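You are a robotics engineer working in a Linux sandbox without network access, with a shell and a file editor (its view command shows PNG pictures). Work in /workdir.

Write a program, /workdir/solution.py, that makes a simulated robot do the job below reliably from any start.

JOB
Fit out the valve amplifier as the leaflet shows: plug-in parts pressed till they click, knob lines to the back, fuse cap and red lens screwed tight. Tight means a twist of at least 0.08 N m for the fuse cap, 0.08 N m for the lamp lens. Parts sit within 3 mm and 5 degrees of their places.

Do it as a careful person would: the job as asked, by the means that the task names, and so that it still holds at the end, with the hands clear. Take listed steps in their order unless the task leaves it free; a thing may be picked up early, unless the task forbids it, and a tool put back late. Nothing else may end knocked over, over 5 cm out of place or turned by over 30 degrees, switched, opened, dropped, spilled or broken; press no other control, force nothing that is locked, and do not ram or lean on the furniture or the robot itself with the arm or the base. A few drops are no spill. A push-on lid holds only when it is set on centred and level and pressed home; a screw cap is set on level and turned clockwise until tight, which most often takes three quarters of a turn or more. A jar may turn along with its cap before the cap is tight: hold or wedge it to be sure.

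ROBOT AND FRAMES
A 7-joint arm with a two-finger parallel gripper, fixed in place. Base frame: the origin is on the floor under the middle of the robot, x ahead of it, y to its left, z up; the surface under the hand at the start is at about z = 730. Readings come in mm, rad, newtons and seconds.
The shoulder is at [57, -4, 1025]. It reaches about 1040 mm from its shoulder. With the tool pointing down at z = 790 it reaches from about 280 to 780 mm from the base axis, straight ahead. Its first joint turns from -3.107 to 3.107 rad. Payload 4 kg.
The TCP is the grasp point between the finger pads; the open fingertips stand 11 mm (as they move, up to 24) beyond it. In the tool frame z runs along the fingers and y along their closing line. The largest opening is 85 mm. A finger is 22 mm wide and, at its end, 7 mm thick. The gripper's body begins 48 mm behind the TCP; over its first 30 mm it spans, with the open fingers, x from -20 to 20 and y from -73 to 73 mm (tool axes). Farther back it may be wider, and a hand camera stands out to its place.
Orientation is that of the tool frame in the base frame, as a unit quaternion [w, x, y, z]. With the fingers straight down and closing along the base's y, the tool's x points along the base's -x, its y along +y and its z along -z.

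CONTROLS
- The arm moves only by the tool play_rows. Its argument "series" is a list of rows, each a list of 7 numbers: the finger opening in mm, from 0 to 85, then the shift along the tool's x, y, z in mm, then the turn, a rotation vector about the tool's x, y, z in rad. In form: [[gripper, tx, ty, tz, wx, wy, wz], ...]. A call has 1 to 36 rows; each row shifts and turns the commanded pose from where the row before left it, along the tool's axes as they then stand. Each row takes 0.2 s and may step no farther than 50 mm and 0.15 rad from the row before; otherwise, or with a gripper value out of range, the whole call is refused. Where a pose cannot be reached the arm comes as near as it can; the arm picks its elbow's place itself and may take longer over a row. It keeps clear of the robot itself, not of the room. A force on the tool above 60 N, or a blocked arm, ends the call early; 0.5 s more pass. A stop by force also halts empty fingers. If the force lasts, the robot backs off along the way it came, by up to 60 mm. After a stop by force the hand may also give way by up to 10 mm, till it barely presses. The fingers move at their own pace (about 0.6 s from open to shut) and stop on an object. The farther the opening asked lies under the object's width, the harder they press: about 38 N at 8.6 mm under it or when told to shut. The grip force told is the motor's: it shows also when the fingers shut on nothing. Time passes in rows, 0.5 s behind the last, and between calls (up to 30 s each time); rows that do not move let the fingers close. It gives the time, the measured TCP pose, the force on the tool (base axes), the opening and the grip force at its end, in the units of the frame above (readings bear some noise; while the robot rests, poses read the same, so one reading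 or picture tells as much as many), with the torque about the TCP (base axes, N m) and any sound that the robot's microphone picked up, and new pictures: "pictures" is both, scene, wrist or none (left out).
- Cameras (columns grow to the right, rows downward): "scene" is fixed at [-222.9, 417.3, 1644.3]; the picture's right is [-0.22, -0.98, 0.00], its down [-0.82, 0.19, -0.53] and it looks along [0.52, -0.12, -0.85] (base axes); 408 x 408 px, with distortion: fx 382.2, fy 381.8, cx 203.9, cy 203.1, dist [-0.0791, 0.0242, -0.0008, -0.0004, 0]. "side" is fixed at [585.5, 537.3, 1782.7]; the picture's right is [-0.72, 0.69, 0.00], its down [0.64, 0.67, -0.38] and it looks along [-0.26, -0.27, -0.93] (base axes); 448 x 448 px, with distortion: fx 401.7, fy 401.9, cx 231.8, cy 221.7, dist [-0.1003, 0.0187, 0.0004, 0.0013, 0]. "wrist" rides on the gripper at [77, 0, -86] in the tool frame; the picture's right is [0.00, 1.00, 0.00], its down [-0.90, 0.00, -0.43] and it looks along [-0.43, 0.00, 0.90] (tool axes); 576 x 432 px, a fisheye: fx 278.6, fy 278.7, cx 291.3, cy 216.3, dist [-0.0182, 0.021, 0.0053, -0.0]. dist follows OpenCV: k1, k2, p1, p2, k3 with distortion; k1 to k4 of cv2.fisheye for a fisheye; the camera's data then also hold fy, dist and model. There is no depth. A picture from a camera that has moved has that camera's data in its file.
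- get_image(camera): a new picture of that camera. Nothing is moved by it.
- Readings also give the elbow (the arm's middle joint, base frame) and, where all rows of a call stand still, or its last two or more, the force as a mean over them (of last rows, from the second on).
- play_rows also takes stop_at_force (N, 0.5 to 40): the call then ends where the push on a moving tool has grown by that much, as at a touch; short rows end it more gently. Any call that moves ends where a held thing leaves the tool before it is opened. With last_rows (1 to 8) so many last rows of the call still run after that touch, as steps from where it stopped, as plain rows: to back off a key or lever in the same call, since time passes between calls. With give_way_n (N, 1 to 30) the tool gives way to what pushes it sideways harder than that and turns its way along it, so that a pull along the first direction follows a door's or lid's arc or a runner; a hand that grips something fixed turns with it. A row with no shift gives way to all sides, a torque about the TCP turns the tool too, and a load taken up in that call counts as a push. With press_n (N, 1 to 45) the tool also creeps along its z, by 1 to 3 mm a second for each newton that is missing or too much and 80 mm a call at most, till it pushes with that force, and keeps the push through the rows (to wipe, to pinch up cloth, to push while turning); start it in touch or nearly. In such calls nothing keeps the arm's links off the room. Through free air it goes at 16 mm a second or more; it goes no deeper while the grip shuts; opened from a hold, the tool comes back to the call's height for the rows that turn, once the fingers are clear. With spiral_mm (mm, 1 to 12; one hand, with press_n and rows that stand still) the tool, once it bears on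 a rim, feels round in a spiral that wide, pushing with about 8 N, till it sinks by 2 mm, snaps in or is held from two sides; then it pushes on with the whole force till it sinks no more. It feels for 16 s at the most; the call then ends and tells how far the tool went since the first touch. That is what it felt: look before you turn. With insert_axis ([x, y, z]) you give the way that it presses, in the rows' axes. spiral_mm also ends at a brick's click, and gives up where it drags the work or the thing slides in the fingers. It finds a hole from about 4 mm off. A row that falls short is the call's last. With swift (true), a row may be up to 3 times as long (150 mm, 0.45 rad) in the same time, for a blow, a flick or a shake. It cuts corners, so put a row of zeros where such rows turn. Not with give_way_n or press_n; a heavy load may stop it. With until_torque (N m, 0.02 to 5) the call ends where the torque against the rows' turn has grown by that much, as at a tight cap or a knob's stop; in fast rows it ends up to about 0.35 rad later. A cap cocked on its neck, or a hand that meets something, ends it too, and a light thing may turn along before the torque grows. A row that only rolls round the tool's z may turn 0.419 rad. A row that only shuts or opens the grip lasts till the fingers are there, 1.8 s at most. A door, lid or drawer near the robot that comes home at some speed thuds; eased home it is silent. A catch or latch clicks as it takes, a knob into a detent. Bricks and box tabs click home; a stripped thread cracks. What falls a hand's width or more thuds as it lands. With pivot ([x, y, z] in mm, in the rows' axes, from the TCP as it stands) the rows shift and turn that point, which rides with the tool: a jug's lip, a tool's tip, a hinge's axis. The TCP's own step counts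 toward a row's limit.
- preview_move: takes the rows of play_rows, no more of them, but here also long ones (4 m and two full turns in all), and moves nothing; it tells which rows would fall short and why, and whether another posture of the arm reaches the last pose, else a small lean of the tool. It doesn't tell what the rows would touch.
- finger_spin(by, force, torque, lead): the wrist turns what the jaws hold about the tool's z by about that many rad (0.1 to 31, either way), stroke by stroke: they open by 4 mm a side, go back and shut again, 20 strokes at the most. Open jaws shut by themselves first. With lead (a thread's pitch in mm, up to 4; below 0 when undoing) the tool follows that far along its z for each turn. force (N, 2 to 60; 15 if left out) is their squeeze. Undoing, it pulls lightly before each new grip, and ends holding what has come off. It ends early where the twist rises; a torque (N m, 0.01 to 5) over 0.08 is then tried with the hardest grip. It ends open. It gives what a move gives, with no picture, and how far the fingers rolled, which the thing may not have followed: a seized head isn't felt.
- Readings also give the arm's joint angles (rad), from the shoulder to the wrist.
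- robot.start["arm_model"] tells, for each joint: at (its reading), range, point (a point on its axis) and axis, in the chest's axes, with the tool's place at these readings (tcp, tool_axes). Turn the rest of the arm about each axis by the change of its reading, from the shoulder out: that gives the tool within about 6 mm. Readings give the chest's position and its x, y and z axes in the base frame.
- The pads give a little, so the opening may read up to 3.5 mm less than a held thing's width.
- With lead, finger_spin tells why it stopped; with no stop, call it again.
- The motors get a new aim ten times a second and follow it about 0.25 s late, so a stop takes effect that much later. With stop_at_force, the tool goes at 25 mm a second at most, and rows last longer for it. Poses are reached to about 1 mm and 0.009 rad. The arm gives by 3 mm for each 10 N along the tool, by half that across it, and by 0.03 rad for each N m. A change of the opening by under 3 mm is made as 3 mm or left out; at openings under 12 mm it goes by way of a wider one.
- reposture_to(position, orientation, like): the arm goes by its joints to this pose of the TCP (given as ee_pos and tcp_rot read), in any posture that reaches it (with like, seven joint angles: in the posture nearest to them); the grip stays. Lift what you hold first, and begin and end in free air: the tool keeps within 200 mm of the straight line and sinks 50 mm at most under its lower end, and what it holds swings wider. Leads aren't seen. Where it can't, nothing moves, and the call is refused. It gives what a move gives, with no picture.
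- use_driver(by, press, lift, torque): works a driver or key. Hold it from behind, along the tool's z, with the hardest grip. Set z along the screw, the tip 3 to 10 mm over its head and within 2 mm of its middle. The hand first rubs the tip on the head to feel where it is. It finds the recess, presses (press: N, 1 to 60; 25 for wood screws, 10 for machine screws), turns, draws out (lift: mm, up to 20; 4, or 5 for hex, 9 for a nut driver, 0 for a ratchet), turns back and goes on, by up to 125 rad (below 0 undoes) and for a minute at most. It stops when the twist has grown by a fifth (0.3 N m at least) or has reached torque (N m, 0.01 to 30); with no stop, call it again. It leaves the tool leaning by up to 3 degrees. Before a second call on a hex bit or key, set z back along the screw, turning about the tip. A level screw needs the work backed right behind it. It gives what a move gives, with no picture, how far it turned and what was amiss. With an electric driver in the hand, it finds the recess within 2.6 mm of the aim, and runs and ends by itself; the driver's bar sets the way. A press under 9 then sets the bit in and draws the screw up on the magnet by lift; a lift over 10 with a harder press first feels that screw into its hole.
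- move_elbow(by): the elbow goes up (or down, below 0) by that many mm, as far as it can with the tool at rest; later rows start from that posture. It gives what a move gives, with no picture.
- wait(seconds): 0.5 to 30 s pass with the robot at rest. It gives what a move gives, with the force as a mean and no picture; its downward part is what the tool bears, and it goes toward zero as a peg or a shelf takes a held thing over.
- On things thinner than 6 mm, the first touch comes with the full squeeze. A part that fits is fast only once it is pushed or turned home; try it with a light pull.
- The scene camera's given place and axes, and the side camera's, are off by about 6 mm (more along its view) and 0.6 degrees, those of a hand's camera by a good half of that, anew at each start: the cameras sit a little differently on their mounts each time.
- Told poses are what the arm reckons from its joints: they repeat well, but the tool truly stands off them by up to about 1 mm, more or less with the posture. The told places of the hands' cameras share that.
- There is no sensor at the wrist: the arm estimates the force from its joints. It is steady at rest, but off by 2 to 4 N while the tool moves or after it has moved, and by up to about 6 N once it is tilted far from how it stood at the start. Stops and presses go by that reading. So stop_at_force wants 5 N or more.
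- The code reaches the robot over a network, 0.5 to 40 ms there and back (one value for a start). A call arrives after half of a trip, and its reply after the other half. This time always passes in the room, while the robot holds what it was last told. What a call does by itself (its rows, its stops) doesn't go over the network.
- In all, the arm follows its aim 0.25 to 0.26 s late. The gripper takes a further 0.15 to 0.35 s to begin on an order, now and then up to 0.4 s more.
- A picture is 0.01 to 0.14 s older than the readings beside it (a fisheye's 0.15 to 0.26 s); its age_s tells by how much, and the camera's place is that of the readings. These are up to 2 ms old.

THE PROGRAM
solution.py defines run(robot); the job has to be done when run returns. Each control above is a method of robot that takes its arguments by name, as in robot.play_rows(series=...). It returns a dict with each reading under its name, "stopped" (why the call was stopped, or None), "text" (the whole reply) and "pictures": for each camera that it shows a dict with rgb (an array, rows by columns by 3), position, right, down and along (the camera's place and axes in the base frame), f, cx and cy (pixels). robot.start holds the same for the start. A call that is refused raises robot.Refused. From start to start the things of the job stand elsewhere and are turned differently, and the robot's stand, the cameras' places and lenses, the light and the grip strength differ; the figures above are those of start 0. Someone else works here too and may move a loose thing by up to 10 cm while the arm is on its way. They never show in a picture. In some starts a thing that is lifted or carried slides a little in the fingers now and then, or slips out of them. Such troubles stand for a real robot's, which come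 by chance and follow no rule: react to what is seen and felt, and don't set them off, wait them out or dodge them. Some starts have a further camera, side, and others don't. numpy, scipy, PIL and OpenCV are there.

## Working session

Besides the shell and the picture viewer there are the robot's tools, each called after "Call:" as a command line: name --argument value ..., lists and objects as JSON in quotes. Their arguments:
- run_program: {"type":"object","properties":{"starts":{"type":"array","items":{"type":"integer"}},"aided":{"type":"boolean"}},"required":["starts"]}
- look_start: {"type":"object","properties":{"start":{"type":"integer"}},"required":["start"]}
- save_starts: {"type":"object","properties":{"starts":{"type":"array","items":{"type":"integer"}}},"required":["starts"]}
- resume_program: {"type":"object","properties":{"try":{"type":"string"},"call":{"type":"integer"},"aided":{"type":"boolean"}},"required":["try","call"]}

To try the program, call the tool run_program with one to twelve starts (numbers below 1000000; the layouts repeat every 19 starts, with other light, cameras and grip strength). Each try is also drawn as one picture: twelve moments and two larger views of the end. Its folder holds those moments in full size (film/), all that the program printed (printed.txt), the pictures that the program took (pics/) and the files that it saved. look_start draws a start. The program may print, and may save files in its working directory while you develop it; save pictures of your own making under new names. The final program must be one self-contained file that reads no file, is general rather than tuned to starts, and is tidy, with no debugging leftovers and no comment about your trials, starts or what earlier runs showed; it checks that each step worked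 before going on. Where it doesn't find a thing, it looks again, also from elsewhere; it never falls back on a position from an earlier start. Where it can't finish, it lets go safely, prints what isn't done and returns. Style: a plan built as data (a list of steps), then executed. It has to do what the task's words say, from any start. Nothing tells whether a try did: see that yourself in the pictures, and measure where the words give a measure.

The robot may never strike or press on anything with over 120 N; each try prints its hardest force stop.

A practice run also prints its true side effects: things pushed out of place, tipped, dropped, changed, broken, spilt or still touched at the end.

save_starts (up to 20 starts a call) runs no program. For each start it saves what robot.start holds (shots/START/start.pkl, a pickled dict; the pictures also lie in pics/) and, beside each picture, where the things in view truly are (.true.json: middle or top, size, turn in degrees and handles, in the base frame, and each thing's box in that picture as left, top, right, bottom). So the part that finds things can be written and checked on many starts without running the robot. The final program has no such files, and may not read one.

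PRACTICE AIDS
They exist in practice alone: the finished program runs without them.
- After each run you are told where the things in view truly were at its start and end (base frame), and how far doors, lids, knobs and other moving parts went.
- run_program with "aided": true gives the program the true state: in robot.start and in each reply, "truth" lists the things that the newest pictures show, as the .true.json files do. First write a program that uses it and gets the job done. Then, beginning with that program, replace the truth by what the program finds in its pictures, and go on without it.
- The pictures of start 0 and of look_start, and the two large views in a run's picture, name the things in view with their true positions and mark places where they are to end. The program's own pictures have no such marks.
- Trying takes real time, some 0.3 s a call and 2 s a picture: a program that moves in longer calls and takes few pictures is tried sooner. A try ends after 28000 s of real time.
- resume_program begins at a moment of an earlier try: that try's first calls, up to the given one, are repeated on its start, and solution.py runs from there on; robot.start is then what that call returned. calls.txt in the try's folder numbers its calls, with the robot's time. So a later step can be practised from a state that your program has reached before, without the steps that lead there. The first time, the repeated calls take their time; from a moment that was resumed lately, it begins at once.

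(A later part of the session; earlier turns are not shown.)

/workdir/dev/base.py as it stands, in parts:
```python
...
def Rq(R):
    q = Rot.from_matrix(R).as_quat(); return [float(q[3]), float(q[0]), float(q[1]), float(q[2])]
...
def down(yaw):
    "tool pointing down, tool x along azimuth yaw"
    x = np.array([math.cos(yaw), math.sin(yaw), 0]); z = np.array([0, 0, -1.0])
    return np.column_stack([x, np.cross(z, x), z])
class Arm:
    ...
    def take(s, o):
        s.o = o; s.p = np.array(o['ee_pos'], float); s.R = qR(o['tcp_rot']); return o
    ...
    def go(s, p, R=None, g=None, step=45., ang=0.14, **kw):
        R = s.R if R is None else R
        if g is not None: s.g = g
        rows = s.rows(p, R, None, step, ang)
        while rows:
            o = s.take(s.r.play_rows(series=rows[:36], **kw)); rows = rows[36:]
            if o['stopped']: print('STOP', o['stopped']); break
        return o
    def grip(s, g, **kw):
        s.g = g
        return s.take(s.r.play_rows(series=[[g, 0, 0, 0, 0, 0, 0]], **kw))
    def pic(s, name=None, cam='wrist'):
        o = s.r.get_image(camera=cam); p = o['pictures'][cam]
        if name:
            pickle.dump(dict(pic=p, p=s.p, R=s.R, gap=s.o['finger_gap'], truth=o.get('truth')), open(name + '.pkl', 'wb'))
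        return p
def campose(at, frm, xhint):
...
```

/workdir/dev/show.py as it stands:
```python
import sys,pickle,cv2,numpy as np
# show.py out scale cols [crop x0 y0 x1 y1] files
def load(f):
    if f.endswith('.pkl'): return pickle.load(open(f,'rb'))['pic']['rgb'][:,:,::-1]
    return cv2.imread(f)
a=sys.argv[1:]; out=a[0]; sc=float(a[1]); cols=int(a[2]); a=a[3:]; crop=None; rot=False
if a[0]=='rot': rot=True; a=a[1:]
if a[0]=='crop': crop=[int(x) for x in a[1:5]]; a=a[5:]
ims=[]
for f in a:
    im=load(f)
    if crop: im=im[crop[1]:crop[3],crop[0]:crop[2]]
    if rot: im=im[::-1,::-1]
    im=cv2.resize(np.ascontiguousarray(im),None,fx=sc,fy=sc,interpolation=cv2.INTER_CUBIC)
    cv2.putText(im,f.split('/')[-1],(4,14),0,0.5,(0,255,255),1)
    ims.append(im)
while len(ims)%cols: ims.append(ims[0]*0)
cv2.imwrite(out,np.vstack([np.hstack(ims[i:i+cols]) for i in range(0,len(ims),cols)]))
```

View /workdir/v/a.png

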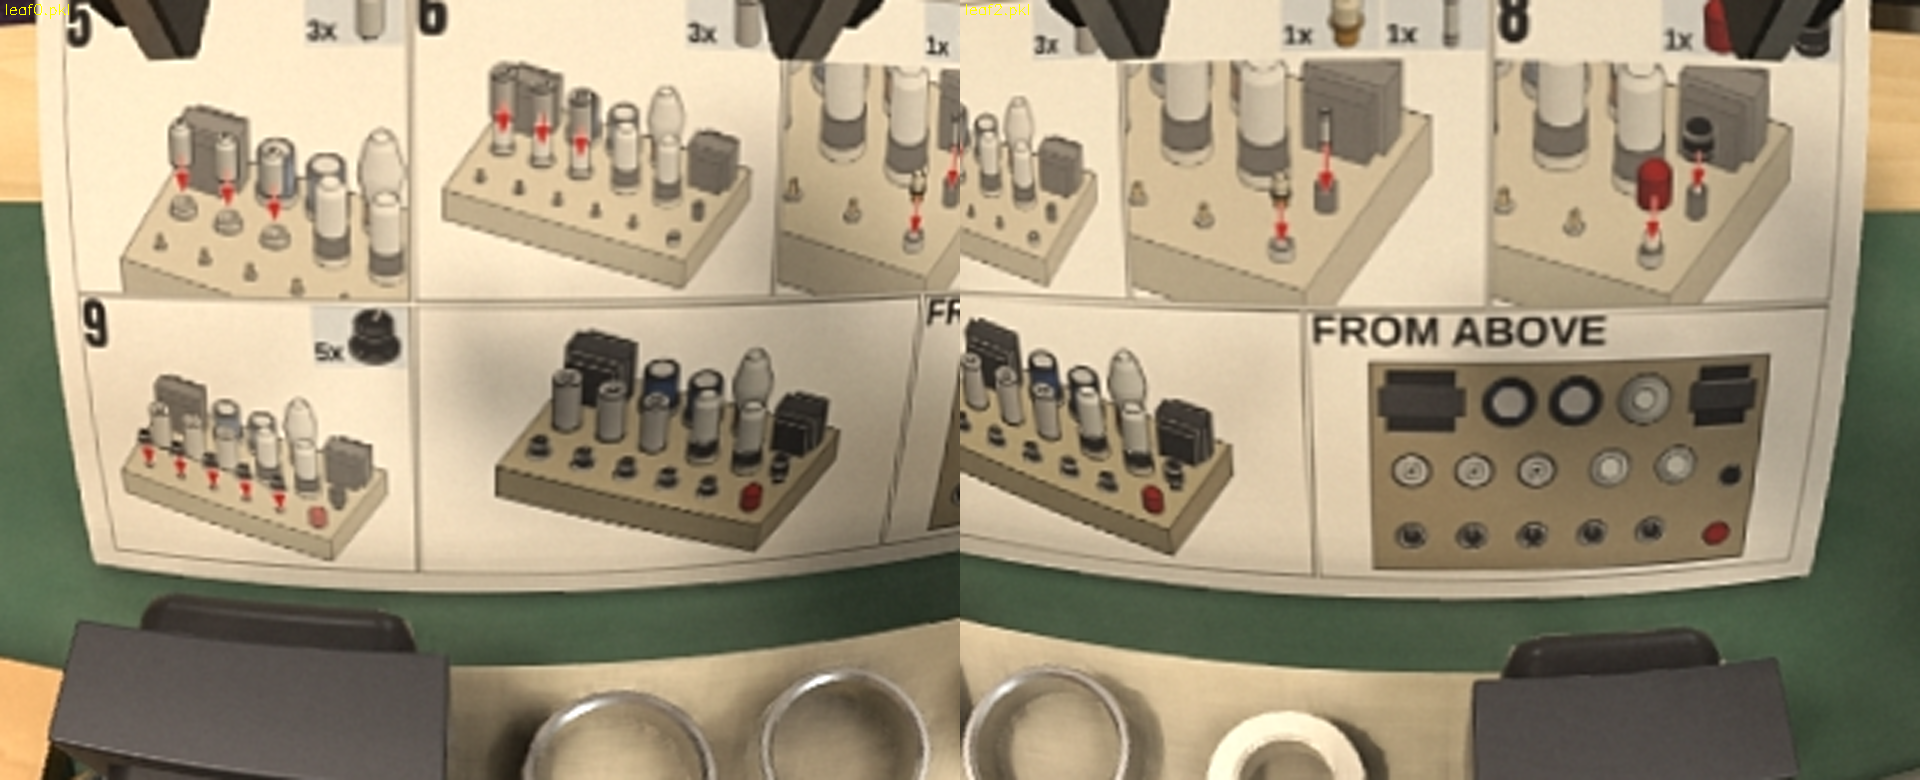

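View /workdir/v/b.png

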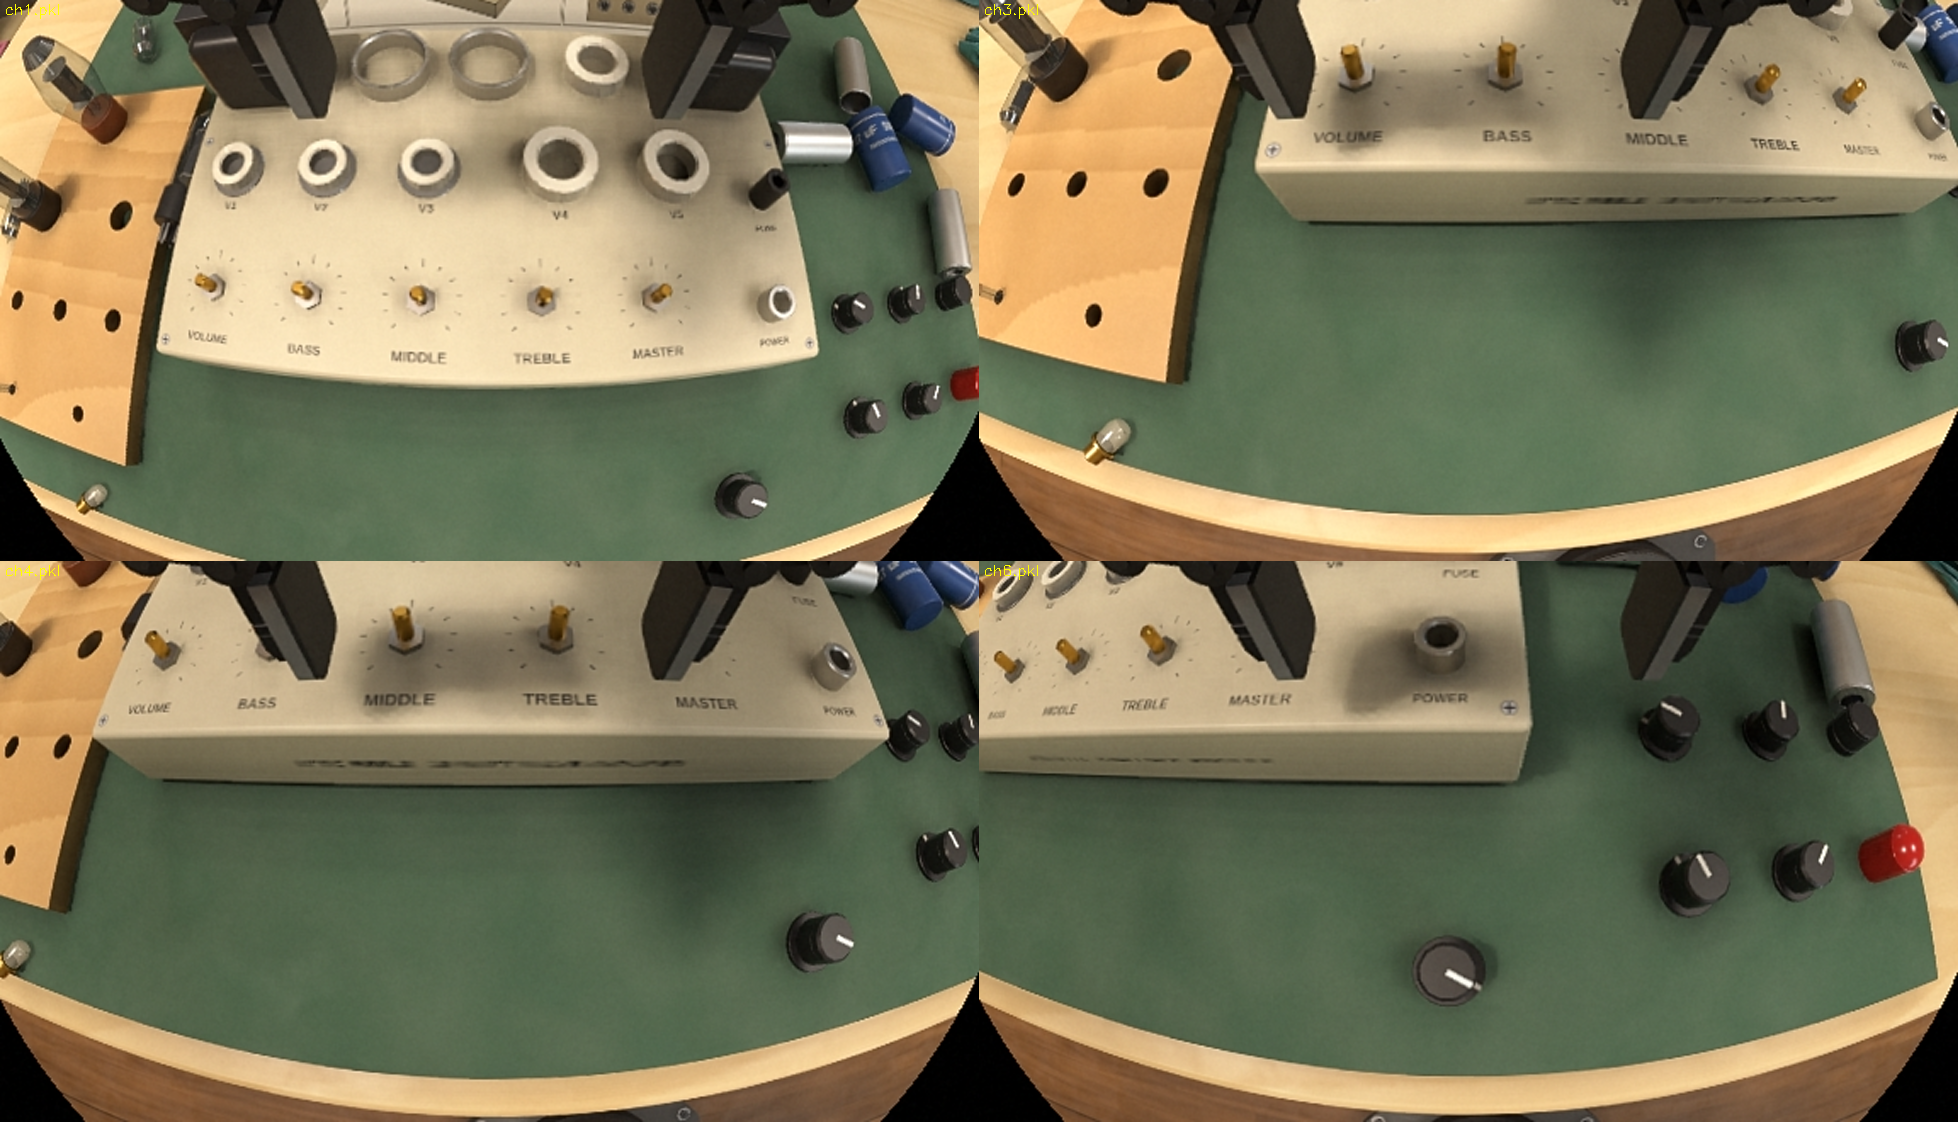

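View /workdir/v/c.png

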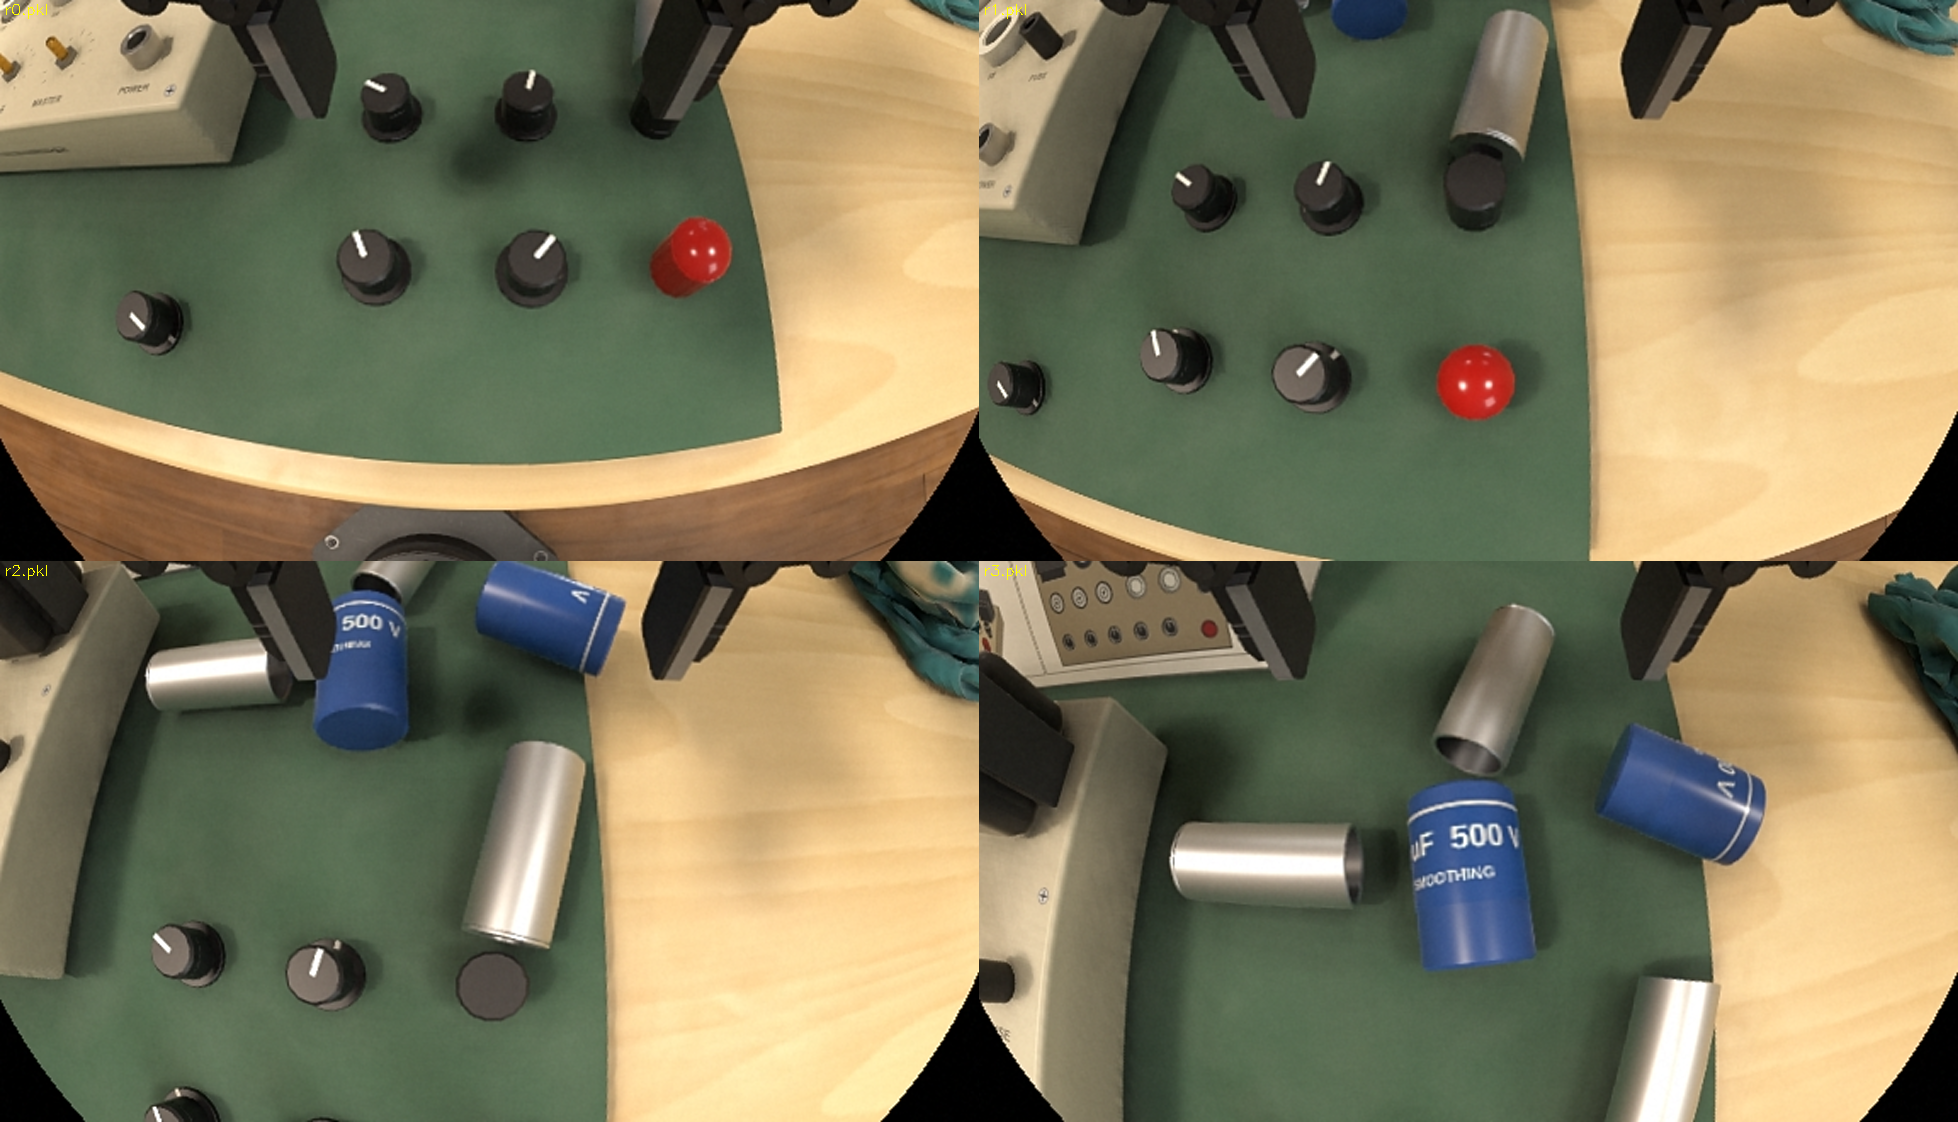

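View /workdir/v/d.png

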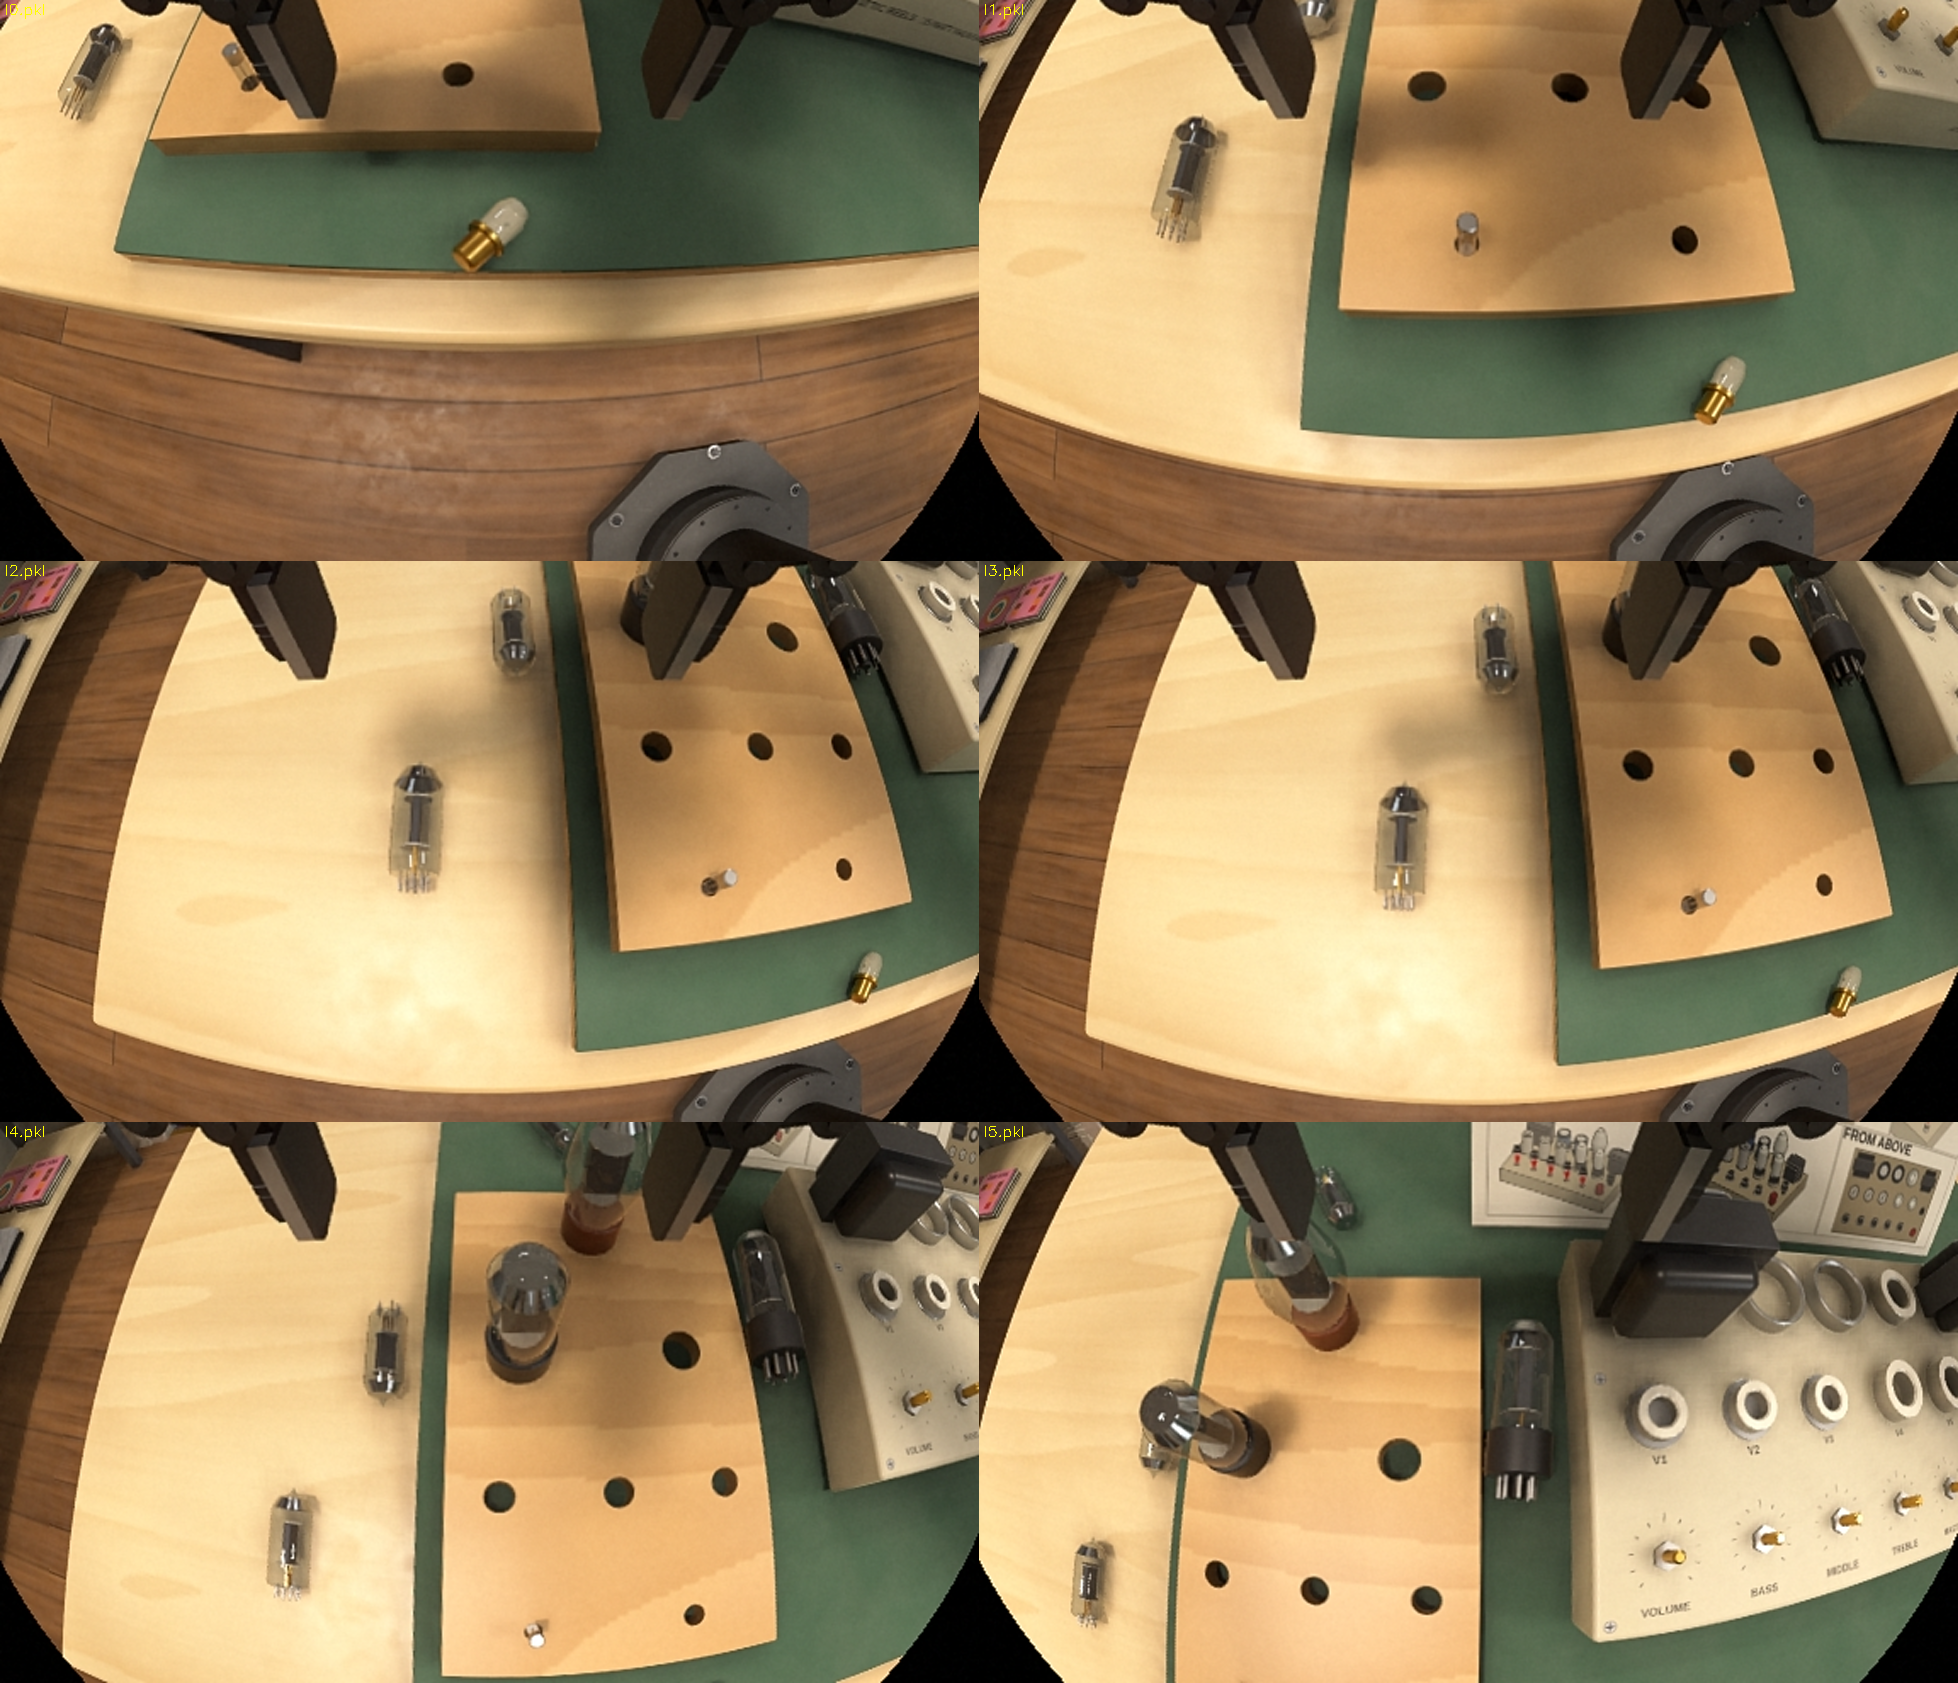

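```bash
cd /workdir; cat > dev/camlib.py <<'EOF'
import numpy as np, cv2, pickle
from scipy.spatial.transform import Rotation as Rot
class Cam:
    def __init__(s,pic,dp=None,dw=None):
        s.rgb=pic['rgb']; s.C=np.column_stack([pic['right'],pic['down'],pic['along']]); 
        u,_,vt=np.linalg.svd(s.C); s.C=u@vt
        s.p=np.array(pic['position'],float)
        if dp is not None:
            s.p=s.p+s.C@dp; s.C=s.C@Rot.from_rotvec(dw).as_matrix()
        s.f=np.array([pic['f'],pic.get('fy',pic['f'])]); s.c=np.array([pic['cx'],pic['cy']]); s.k=np.array(pic['dist']); s.model=pic['model']
    def proj(s,P):
        q=(np.asarray(P,float)-s.p)@s.C
        r=np.hypot(q[...,0],q[...,1])+1e-9
        if s.model=='fisheye':
            t=np.arctan2(r,q[...,2]); t2=t*t
            d=t*(1+t2*(s.k[0]+t2*(s.k[1]+t2*(s.k[2]+t2*s.k[3]))))
            return q[...,:2]*(d/r)[...,None]*s.f+s.c
        x=q[...,0]/q[...,2]; y=q[...,1]/q[...,2]; r2=x*x+y*y; k=s.k
        d=1+r2*(k[0]+r2*(k[1]+r2*k[4]))
        return np.stack([x*d+2*k[2]*x*y+k[3]*(r2+2*x*x), y*d+k[2]*(r2+2*y*y)+2*k[3]*x*y],-1)*s.f+s.c
    def ray(s,uv):
        m=(np.asarray(uv,float)-s.c)/s.f; d=np.linalg.norm(m,axis=-1)+1e-12; t=d.copy()
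        for _ in range(12):
            t2=t*t; t=d/(1+t2*(s.k[0]+t2*(s.k[1]+t2*(s.k[2]+t2*s.k[3]))))
        return np.concatenate([m*(np.sin(t)/d)[...,None],np.cos(t)[...,None]],-1)@s.C.T
    def warp(s,P):
        uv=s.proj(P).astype(np.float32)
        return cv2.remap(s.rgb,uv[...,0],uv[...,1],cv2.INTER_CUBIC)
def load(f): return pickle.load(open(f,'rb'))
def tri(cams,uvs):
    A=np.zeros((3,3)); b=np.zeros(3)
    for c,uv in zip(cams,uvs):
        d=c.ray(np.array(uv,float)); M=np.eye(3)-np.outer(d,d); A+=M; b+=M@c.p
    return np.linalg.solve(A,b)
EOF
python3 - <<'EOF'
import sys; sys.path.insert(0,'dev')
from camlib import *
R='runs/004_start4/'
ims=[]
for n in ['ch0','ch2']:
    c=Cam(load(R+n+'.pkl')['pic'])
    y,x=np.meshgrid(np.arange(350,-20,-0.25),np.arange(700,460,-0.25))
    im=c.warp(np.stack([x,y,x*0+787],-1))[:,:,::-1].copy()
    for yy in range(0,351,50): cv2.line(im,(int((350-yy)*4),0),(int((350-yy)*4),15),(0,0,255),1); cv2.putText(im,str(yy),(int((350-yy)*4),28),0,0.5,(0,0,255))
    for xx in range(500,700,50): cv2.line(im,(0,int((700-xx)*4)),(15,int((700-xx)*4)),(0,0,255),1); cv2.putText(im,str(xx),(18,int((700-xx)*4)),0,0.5,(0,0,255))
    ims.append(im)
cv2.imwrite('v/a.png',np.vstack(ims))
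EOF
```

```text
(no output)
```

View /workdir/v/a.png

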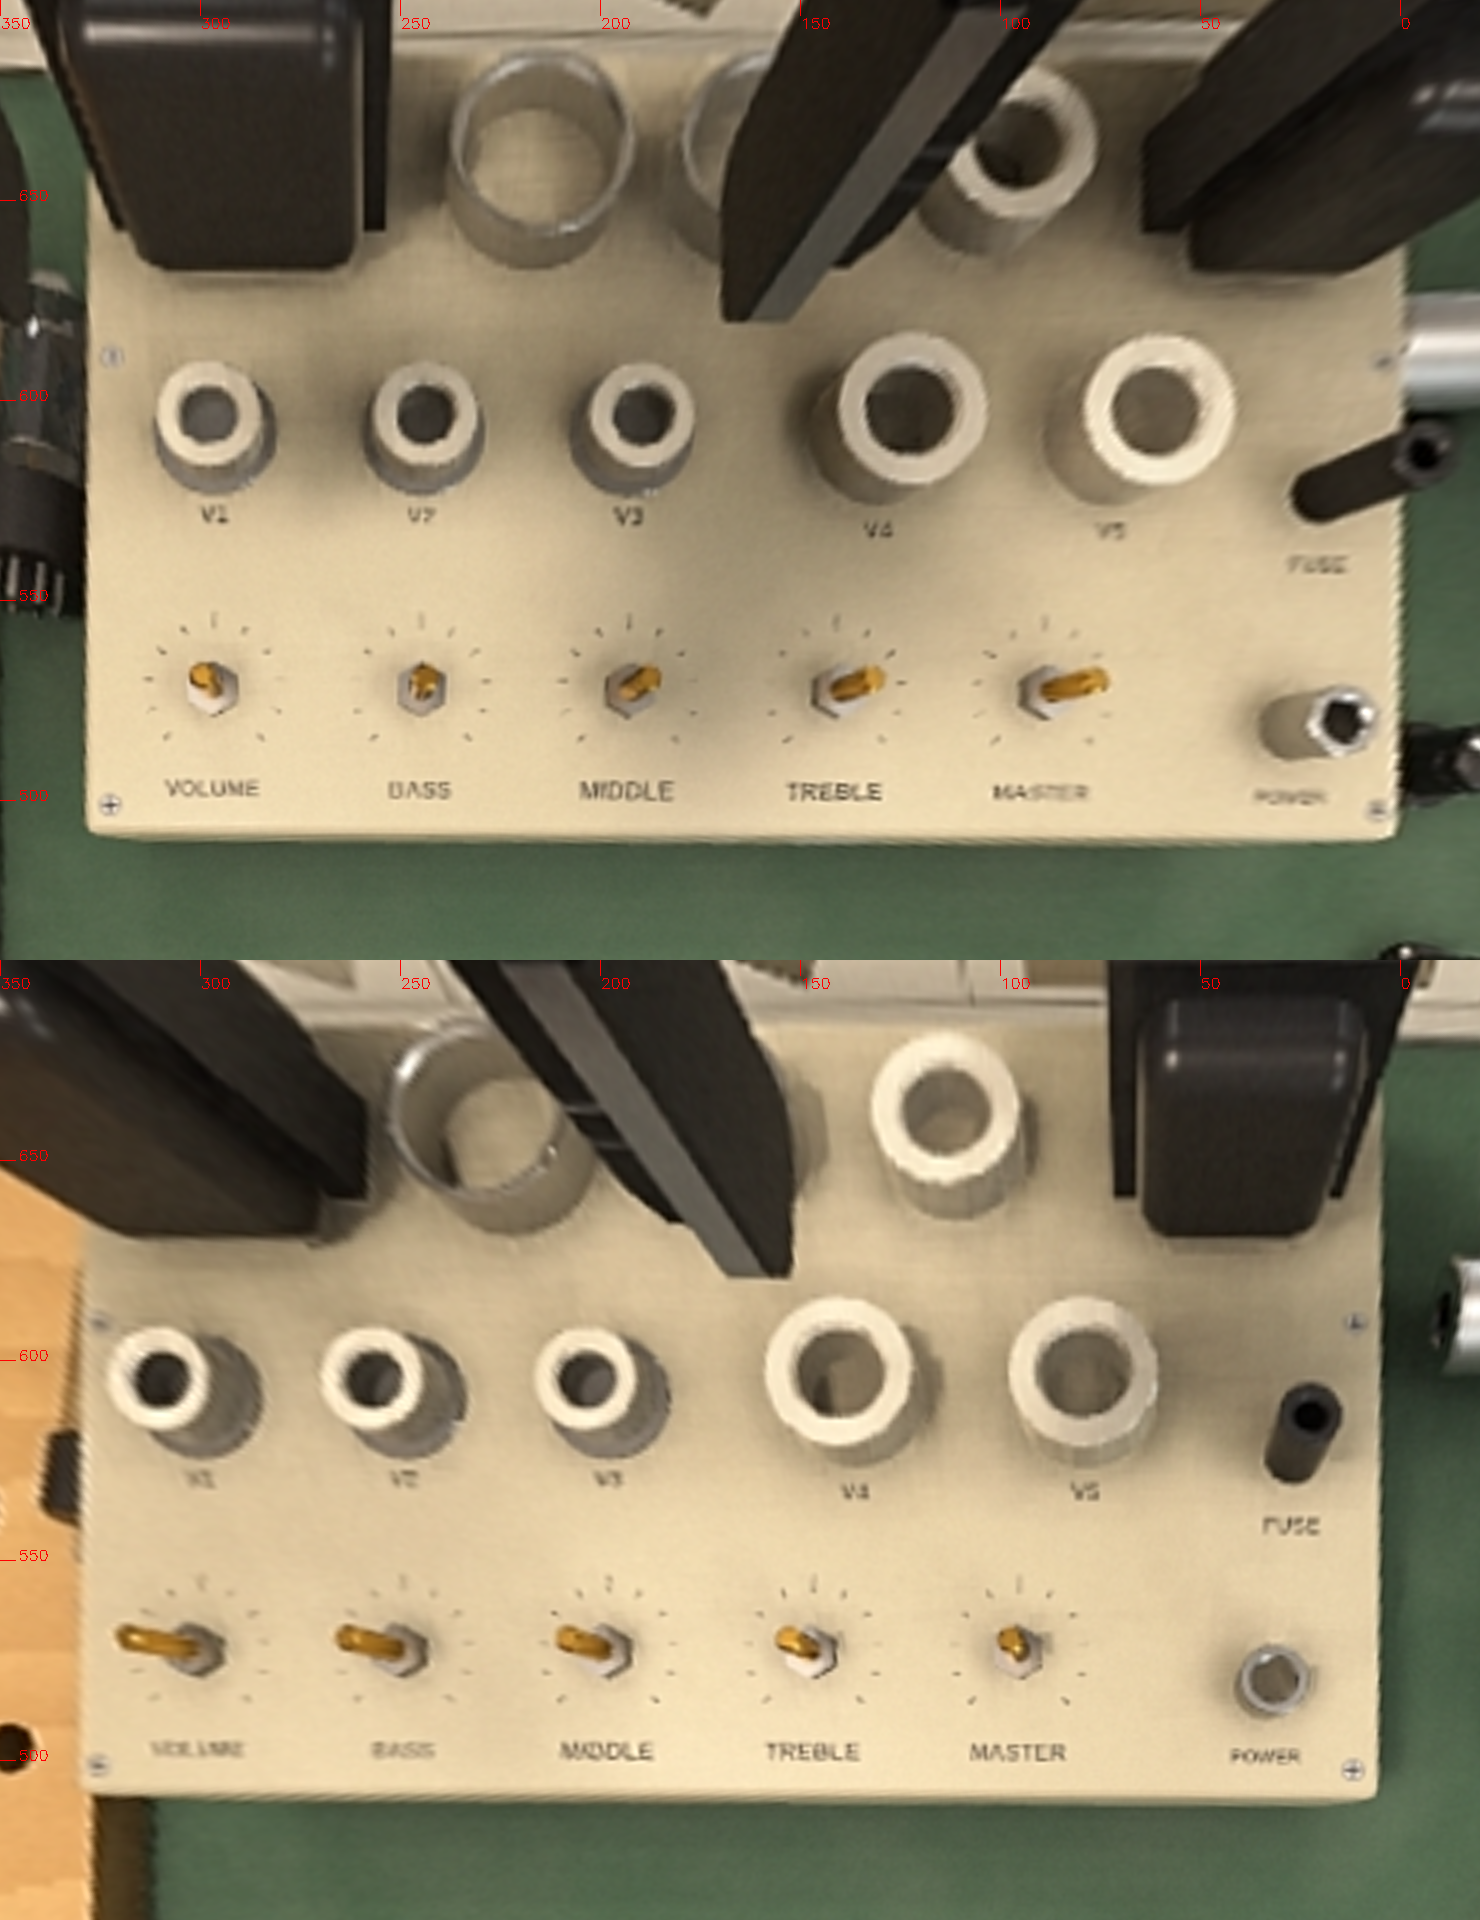

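Call:
save_starts --starts '[19,23,38,42,1000]'

```text
shots/19: start.pkl, pics/000_scene.true.json, pics/000_wrist.true.json, pics/000_side.true.json
shots/23: start.pkl, pics/000_scene.true.json, pics/000_wrist.true.json, pics/000_side.true.json
shots/38: start.pkl, pics/000_scene.true.json, pics/000_wrist.true.json, pics/000_side.true.json
shots/42: start.pkl, pics/000_scene.true.json, pics/000_wrist.true.json, pics/000_side.true.json
shots/1000: start.pkl, pics/000_scene.true.json, pics/000_wrist.true.json, pics/000_side.true.json
```

```bash
cd /workdir; python3 -c "
import json,pickle
for s in [0,19,38,4,23,42,12,1000]:
    d=pickle.load(open(f'shots/{s}/start.pkl','rb'))
    j=json.load(open(f'shots/{s}/pics/000_scene.true.json'))
    w=d['pictures']['wrist']
    print(s,d['ee_pos'],list(d['pictures']),d['pictures']['scene']['position'],w['position'],w['f'],w['cx'],w['cy'],w['dist'])
    print('   ',[[int(x) for x in t['centre']] for t in j['things'][:8]])
"
python3 dev/show.py v/a.png 1 3 shots/{0,19,38,4,23,42,9,13,16}/pics/000_wrist.png
```

```text
0 [453.1, 76.0, 1072.8] ['scene', 'wrist', 'side'] [-222.9  417.3 1644.3] [ 375.8   75.5 1159.1] 278.6 291.3 216.3 [-0.0182  0.021   0.0053 -0.    ]
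    [[68, 486, 758], [222, 307, 752], [614, 277, 756], [126, 329, 749], [334, 190, 756], [189, 400, 752], [439, 35, 756], [334, 640, 758]]
19 [440.5, 133.6, 1074.3] ['scene', 'wrist', 'side'] [-243.5  300.7 1644.9] [ 363.4  133.9 1160.3] 278.6 291.3 216.3 [-0.0182  0.021   0.0053 -0.    ]
    [[68, 486, 758], [222, 307, 752], [614, 277, 756], [126, 329, 749], [334, 190, 756], [189, 400, 752], [439, 35, 756], [334, 640, 758]]
38 [274.8, 365.2, 1048.1] ['scene', 'wrist', 'side'] [ 536.1 -491.8 1448.6] [ 197.3  365.5 1134.5] 278.6 291.3 216.3 [-0.0182  0.021   0.0053 -0.    ]
    [[68, 486, 758], [222, 307, 752], [614, 277, 756], [126, 329, 749], [334, 190, 756], [189, 400, 752], [439, 35, 756], [334, 640, 758]]
4 [518.7, -5.0, 1015.7] ['scene', 'wrist', 'side'] [   6.5  724.7 1580.8] [ 441.6   -5.3 1101.9] 278.6 291.3 216.3 [-0.0182  0.021   0.0053 -0.    ]
    [[442, 495, 758], [582, 570, 740], [631, -50, 756], [742, 471, 752], [702, -130, 756], [475, 614, 741], [560, -181, 756], [575, 500, 790]]
23 [464.2, -176.4, 1034.8] ['scene', 'wrist', 'side'] [ 160.   715.8 1677.9] [ 387.  -176.4 1121.1] 278.6 291.3 216.3 [-0.0182  0.021   0.0053 -0.    ]
    [[442, 495, 758], [582, 570, 740], [631, -50, 756], [742, 471, 752], [702, -130, 756], [475, 614, 741], [560, -181, 756], [575, 500, 790]]
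42 [456.4, 54.2, 1052.9] ['scene', 'wrist', 'side'] [ 268.5 1001.4 1412. ] [ 380.2   54.6 1139.1] 278.6 291.3 216.3 [-0.0182  0.021   0.0053 -0.    ]
    [[442, 495, 758], [582, 570, 740], [631, -50, 756], [742, 471, 752], [702, -130, 756], [475, 614, 741], [560, -181, 756], [575, 500, 790]]
12 [86.4, 451.9, 1024.9] ['scene', 'wrist', 'side'] [ 618.3 -562.2 1962.8] [  10.   452.1 1110.8] 278.6 291.3 216.3 [-0.0182  0.021   0.0053 -0.    ]
    [[192, 603, 741], [700, 191, 774], [481, 656, 753], [756, 161, 756], [308, 355, 752], [798, -58, 744], [261, 700, 746], [360, 523, 790]]
1000 [268.6, 373.6, 1016.3] ['scene', 'wrist', 'side'] [ 662.2 -628.4 1898.9] [ 191.4  373.8 1102.6] 278.6 291.3 216.3 [-0.0182  0.021   0.0053 -0.    ]
    [[210, 486, 758], [192, 603, 741], [700, 191, 774], [481, 656, 753], [756, 161, 756], [308, 355, 752], [798, -58, 744], [261, 700, 746]]
```

View /workdir/v/a.png

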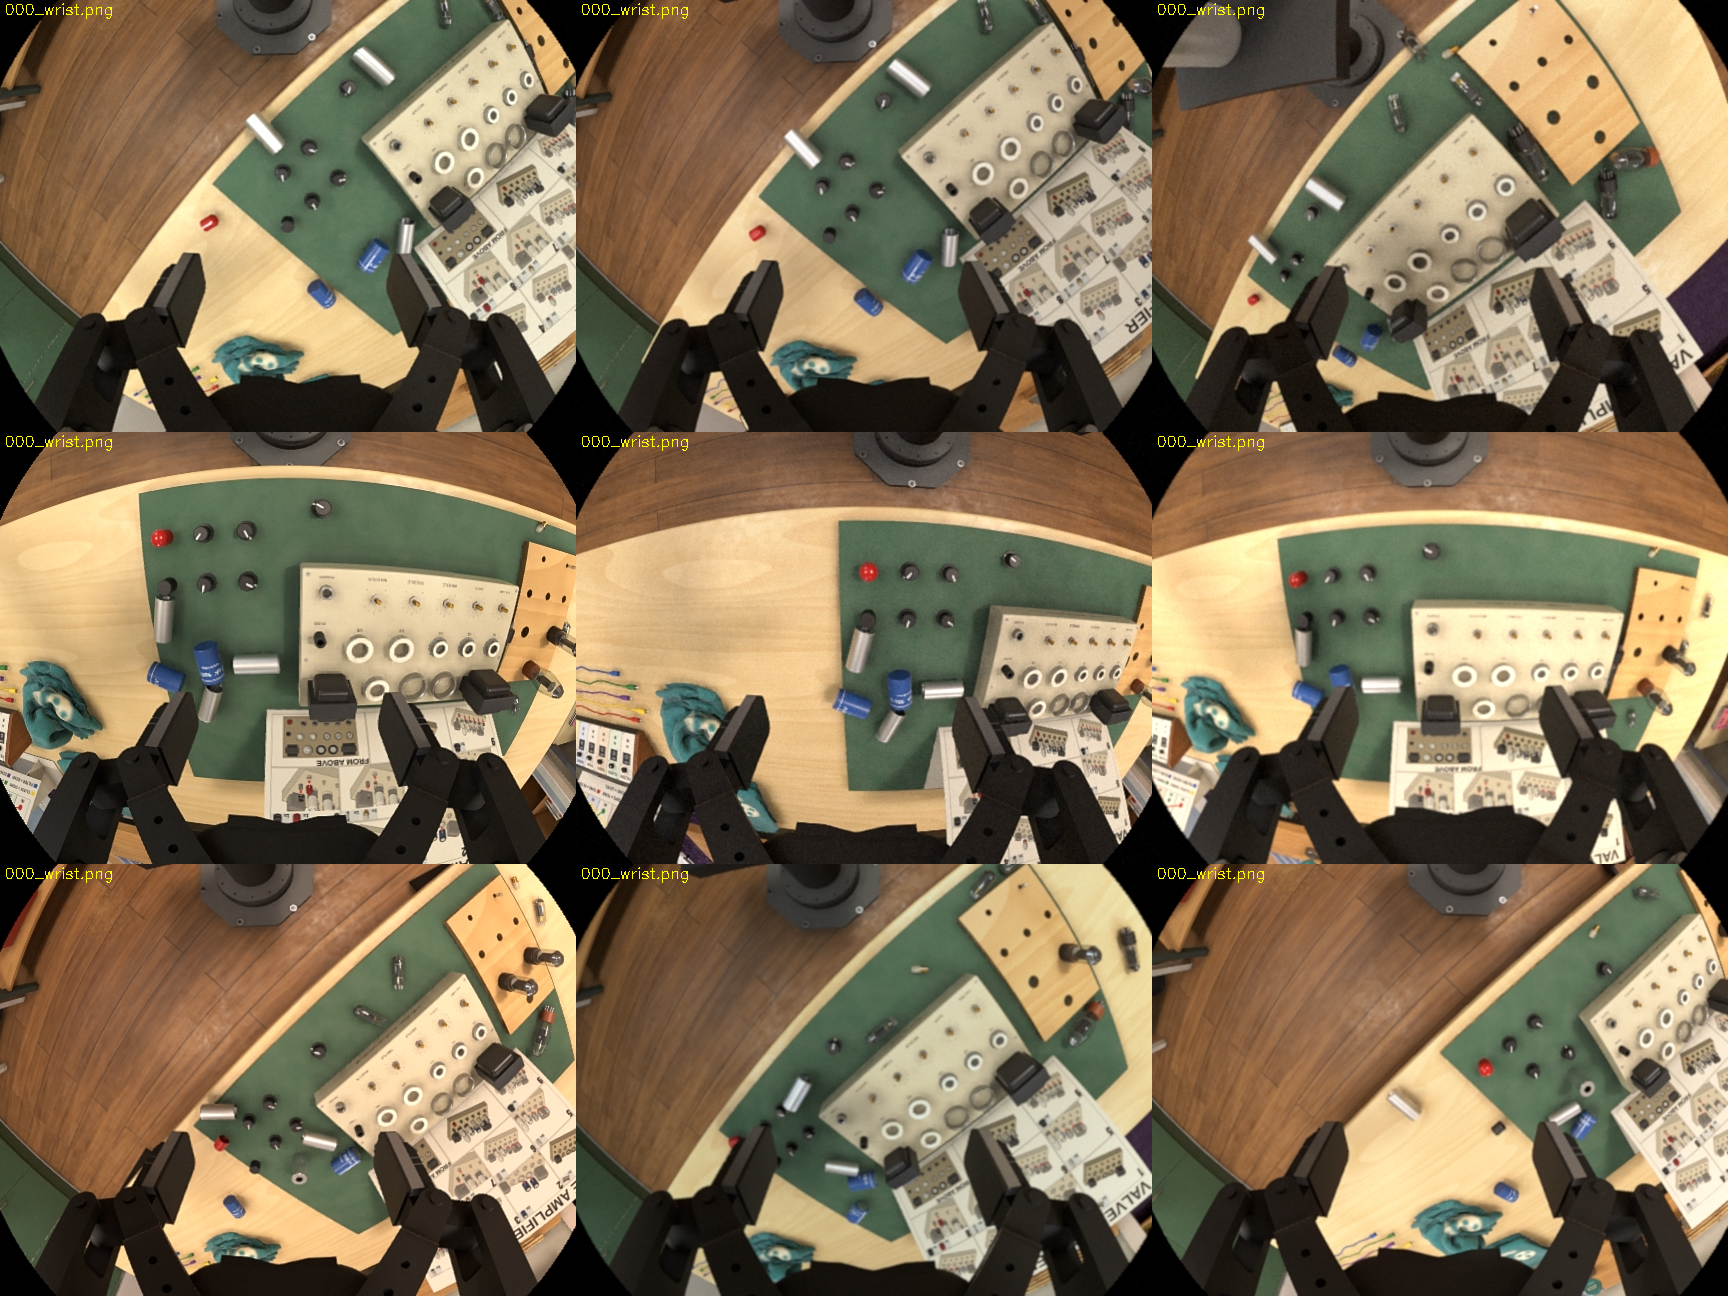

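```bash
cd /workdir; cat > dev/e1.py <<'EOF'
def run(robot):
    a = Arm(robot)
    a.go([520, 170, 1020], down(math.pi))
    k=0
    def shot(at, frm, az):
        nonlocal k
        p, R = campose(at, np.array(frm,float), np.array([math.cos(az), math.sin(az), 0]))
        o=a.go(p, R); a.go(p,R); a.grip(a.g); a.pic('c%02d' % k); print(k, p, a.p-p, o['joint angles'], o['stopped']); k+=1
    for az in (0, 0.8, 1.57, 2.3, 1.0, -0.8, -1.57,-2.3):
        d=np.array([math.cos(az), math.sin(az), 0])
        for y in (240, 100):
            a.go(a.p*[1,1,0]+[0,0,960])
            p=np.array([570,y,915.])+d*30
            R=down(az+math.pi)
            a.go(p+[0,0,40],R); a.go(p,R); a.grip(a.g); a.pic('c%02d' % k); print(k,p,a.p-p,a.o['joint angles']); k+=1
    a.go([520, 170, 960], down(math.pi-1.2)); a.go([520, 170, 960], down(math.pi))
    for y in (270,170,70):
        shot([600,y,780],[440,y,930],0)
        shot([600,y,780],[470,y,870],0) if False else None
    for y in (270,170,70):
        a.go([610,y,900],down(math.pi)); a.grip(a.g); a.pic('c%02d'%k); k+=1
    a.go([520, 170, 900], down(math.pi))
    a.grip(0)
    print(a.o['text'])
    for name,(x,y,z) in dict(chassis=(555,175,820),chassis2=(520,60,820),mat=(440,170,780),rack=(470,440,800),table=(450,-260,780)).items():
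        a.go([a.p[0],a.p[1],880]); a.go([x,y,880], down(math.pi)); a.go([x,y,z]); a.grip(0)
        o=a.go([x,y,z-50],step=1.5,stop_at_force=6); print(name,o['text']); o=a.take(robot.wait(seconds=0.5)); print(o['ee_pos'],o['wrist_force'])
    a.go([a.p[0],a.p[1],950])
    a.go([400,200,1050]); a.grip(85)
    sc=robot.start['pictures']['scene']
    c=np.array(sc['position'])+np.array(sc['along'])*420
    print(c)
    al=np.array(sc['along']); dn=np.array(sc['down']); rt=np.array(sc['right'])
    for i,(x,g) in enumerate([(rt,85),(al,85),(al,40),(al,0)]):
        R=np.column_stack([x,np.cross(dn,x),dn]); p=c+dn*110
        try:
            o=a.take(robot.reposture_to(position=list(p),orientation=Rq(R))); a.grip(g); a.grip(g); a.pic('g%d'%i,'scene'); a.pic('gw%d'%i); print(o['text'])
        except robot.Refused as e: print('refused',e)
EOF
cat dev/base.py dev/e1.py > solution.py
```

```text
(no output)
```

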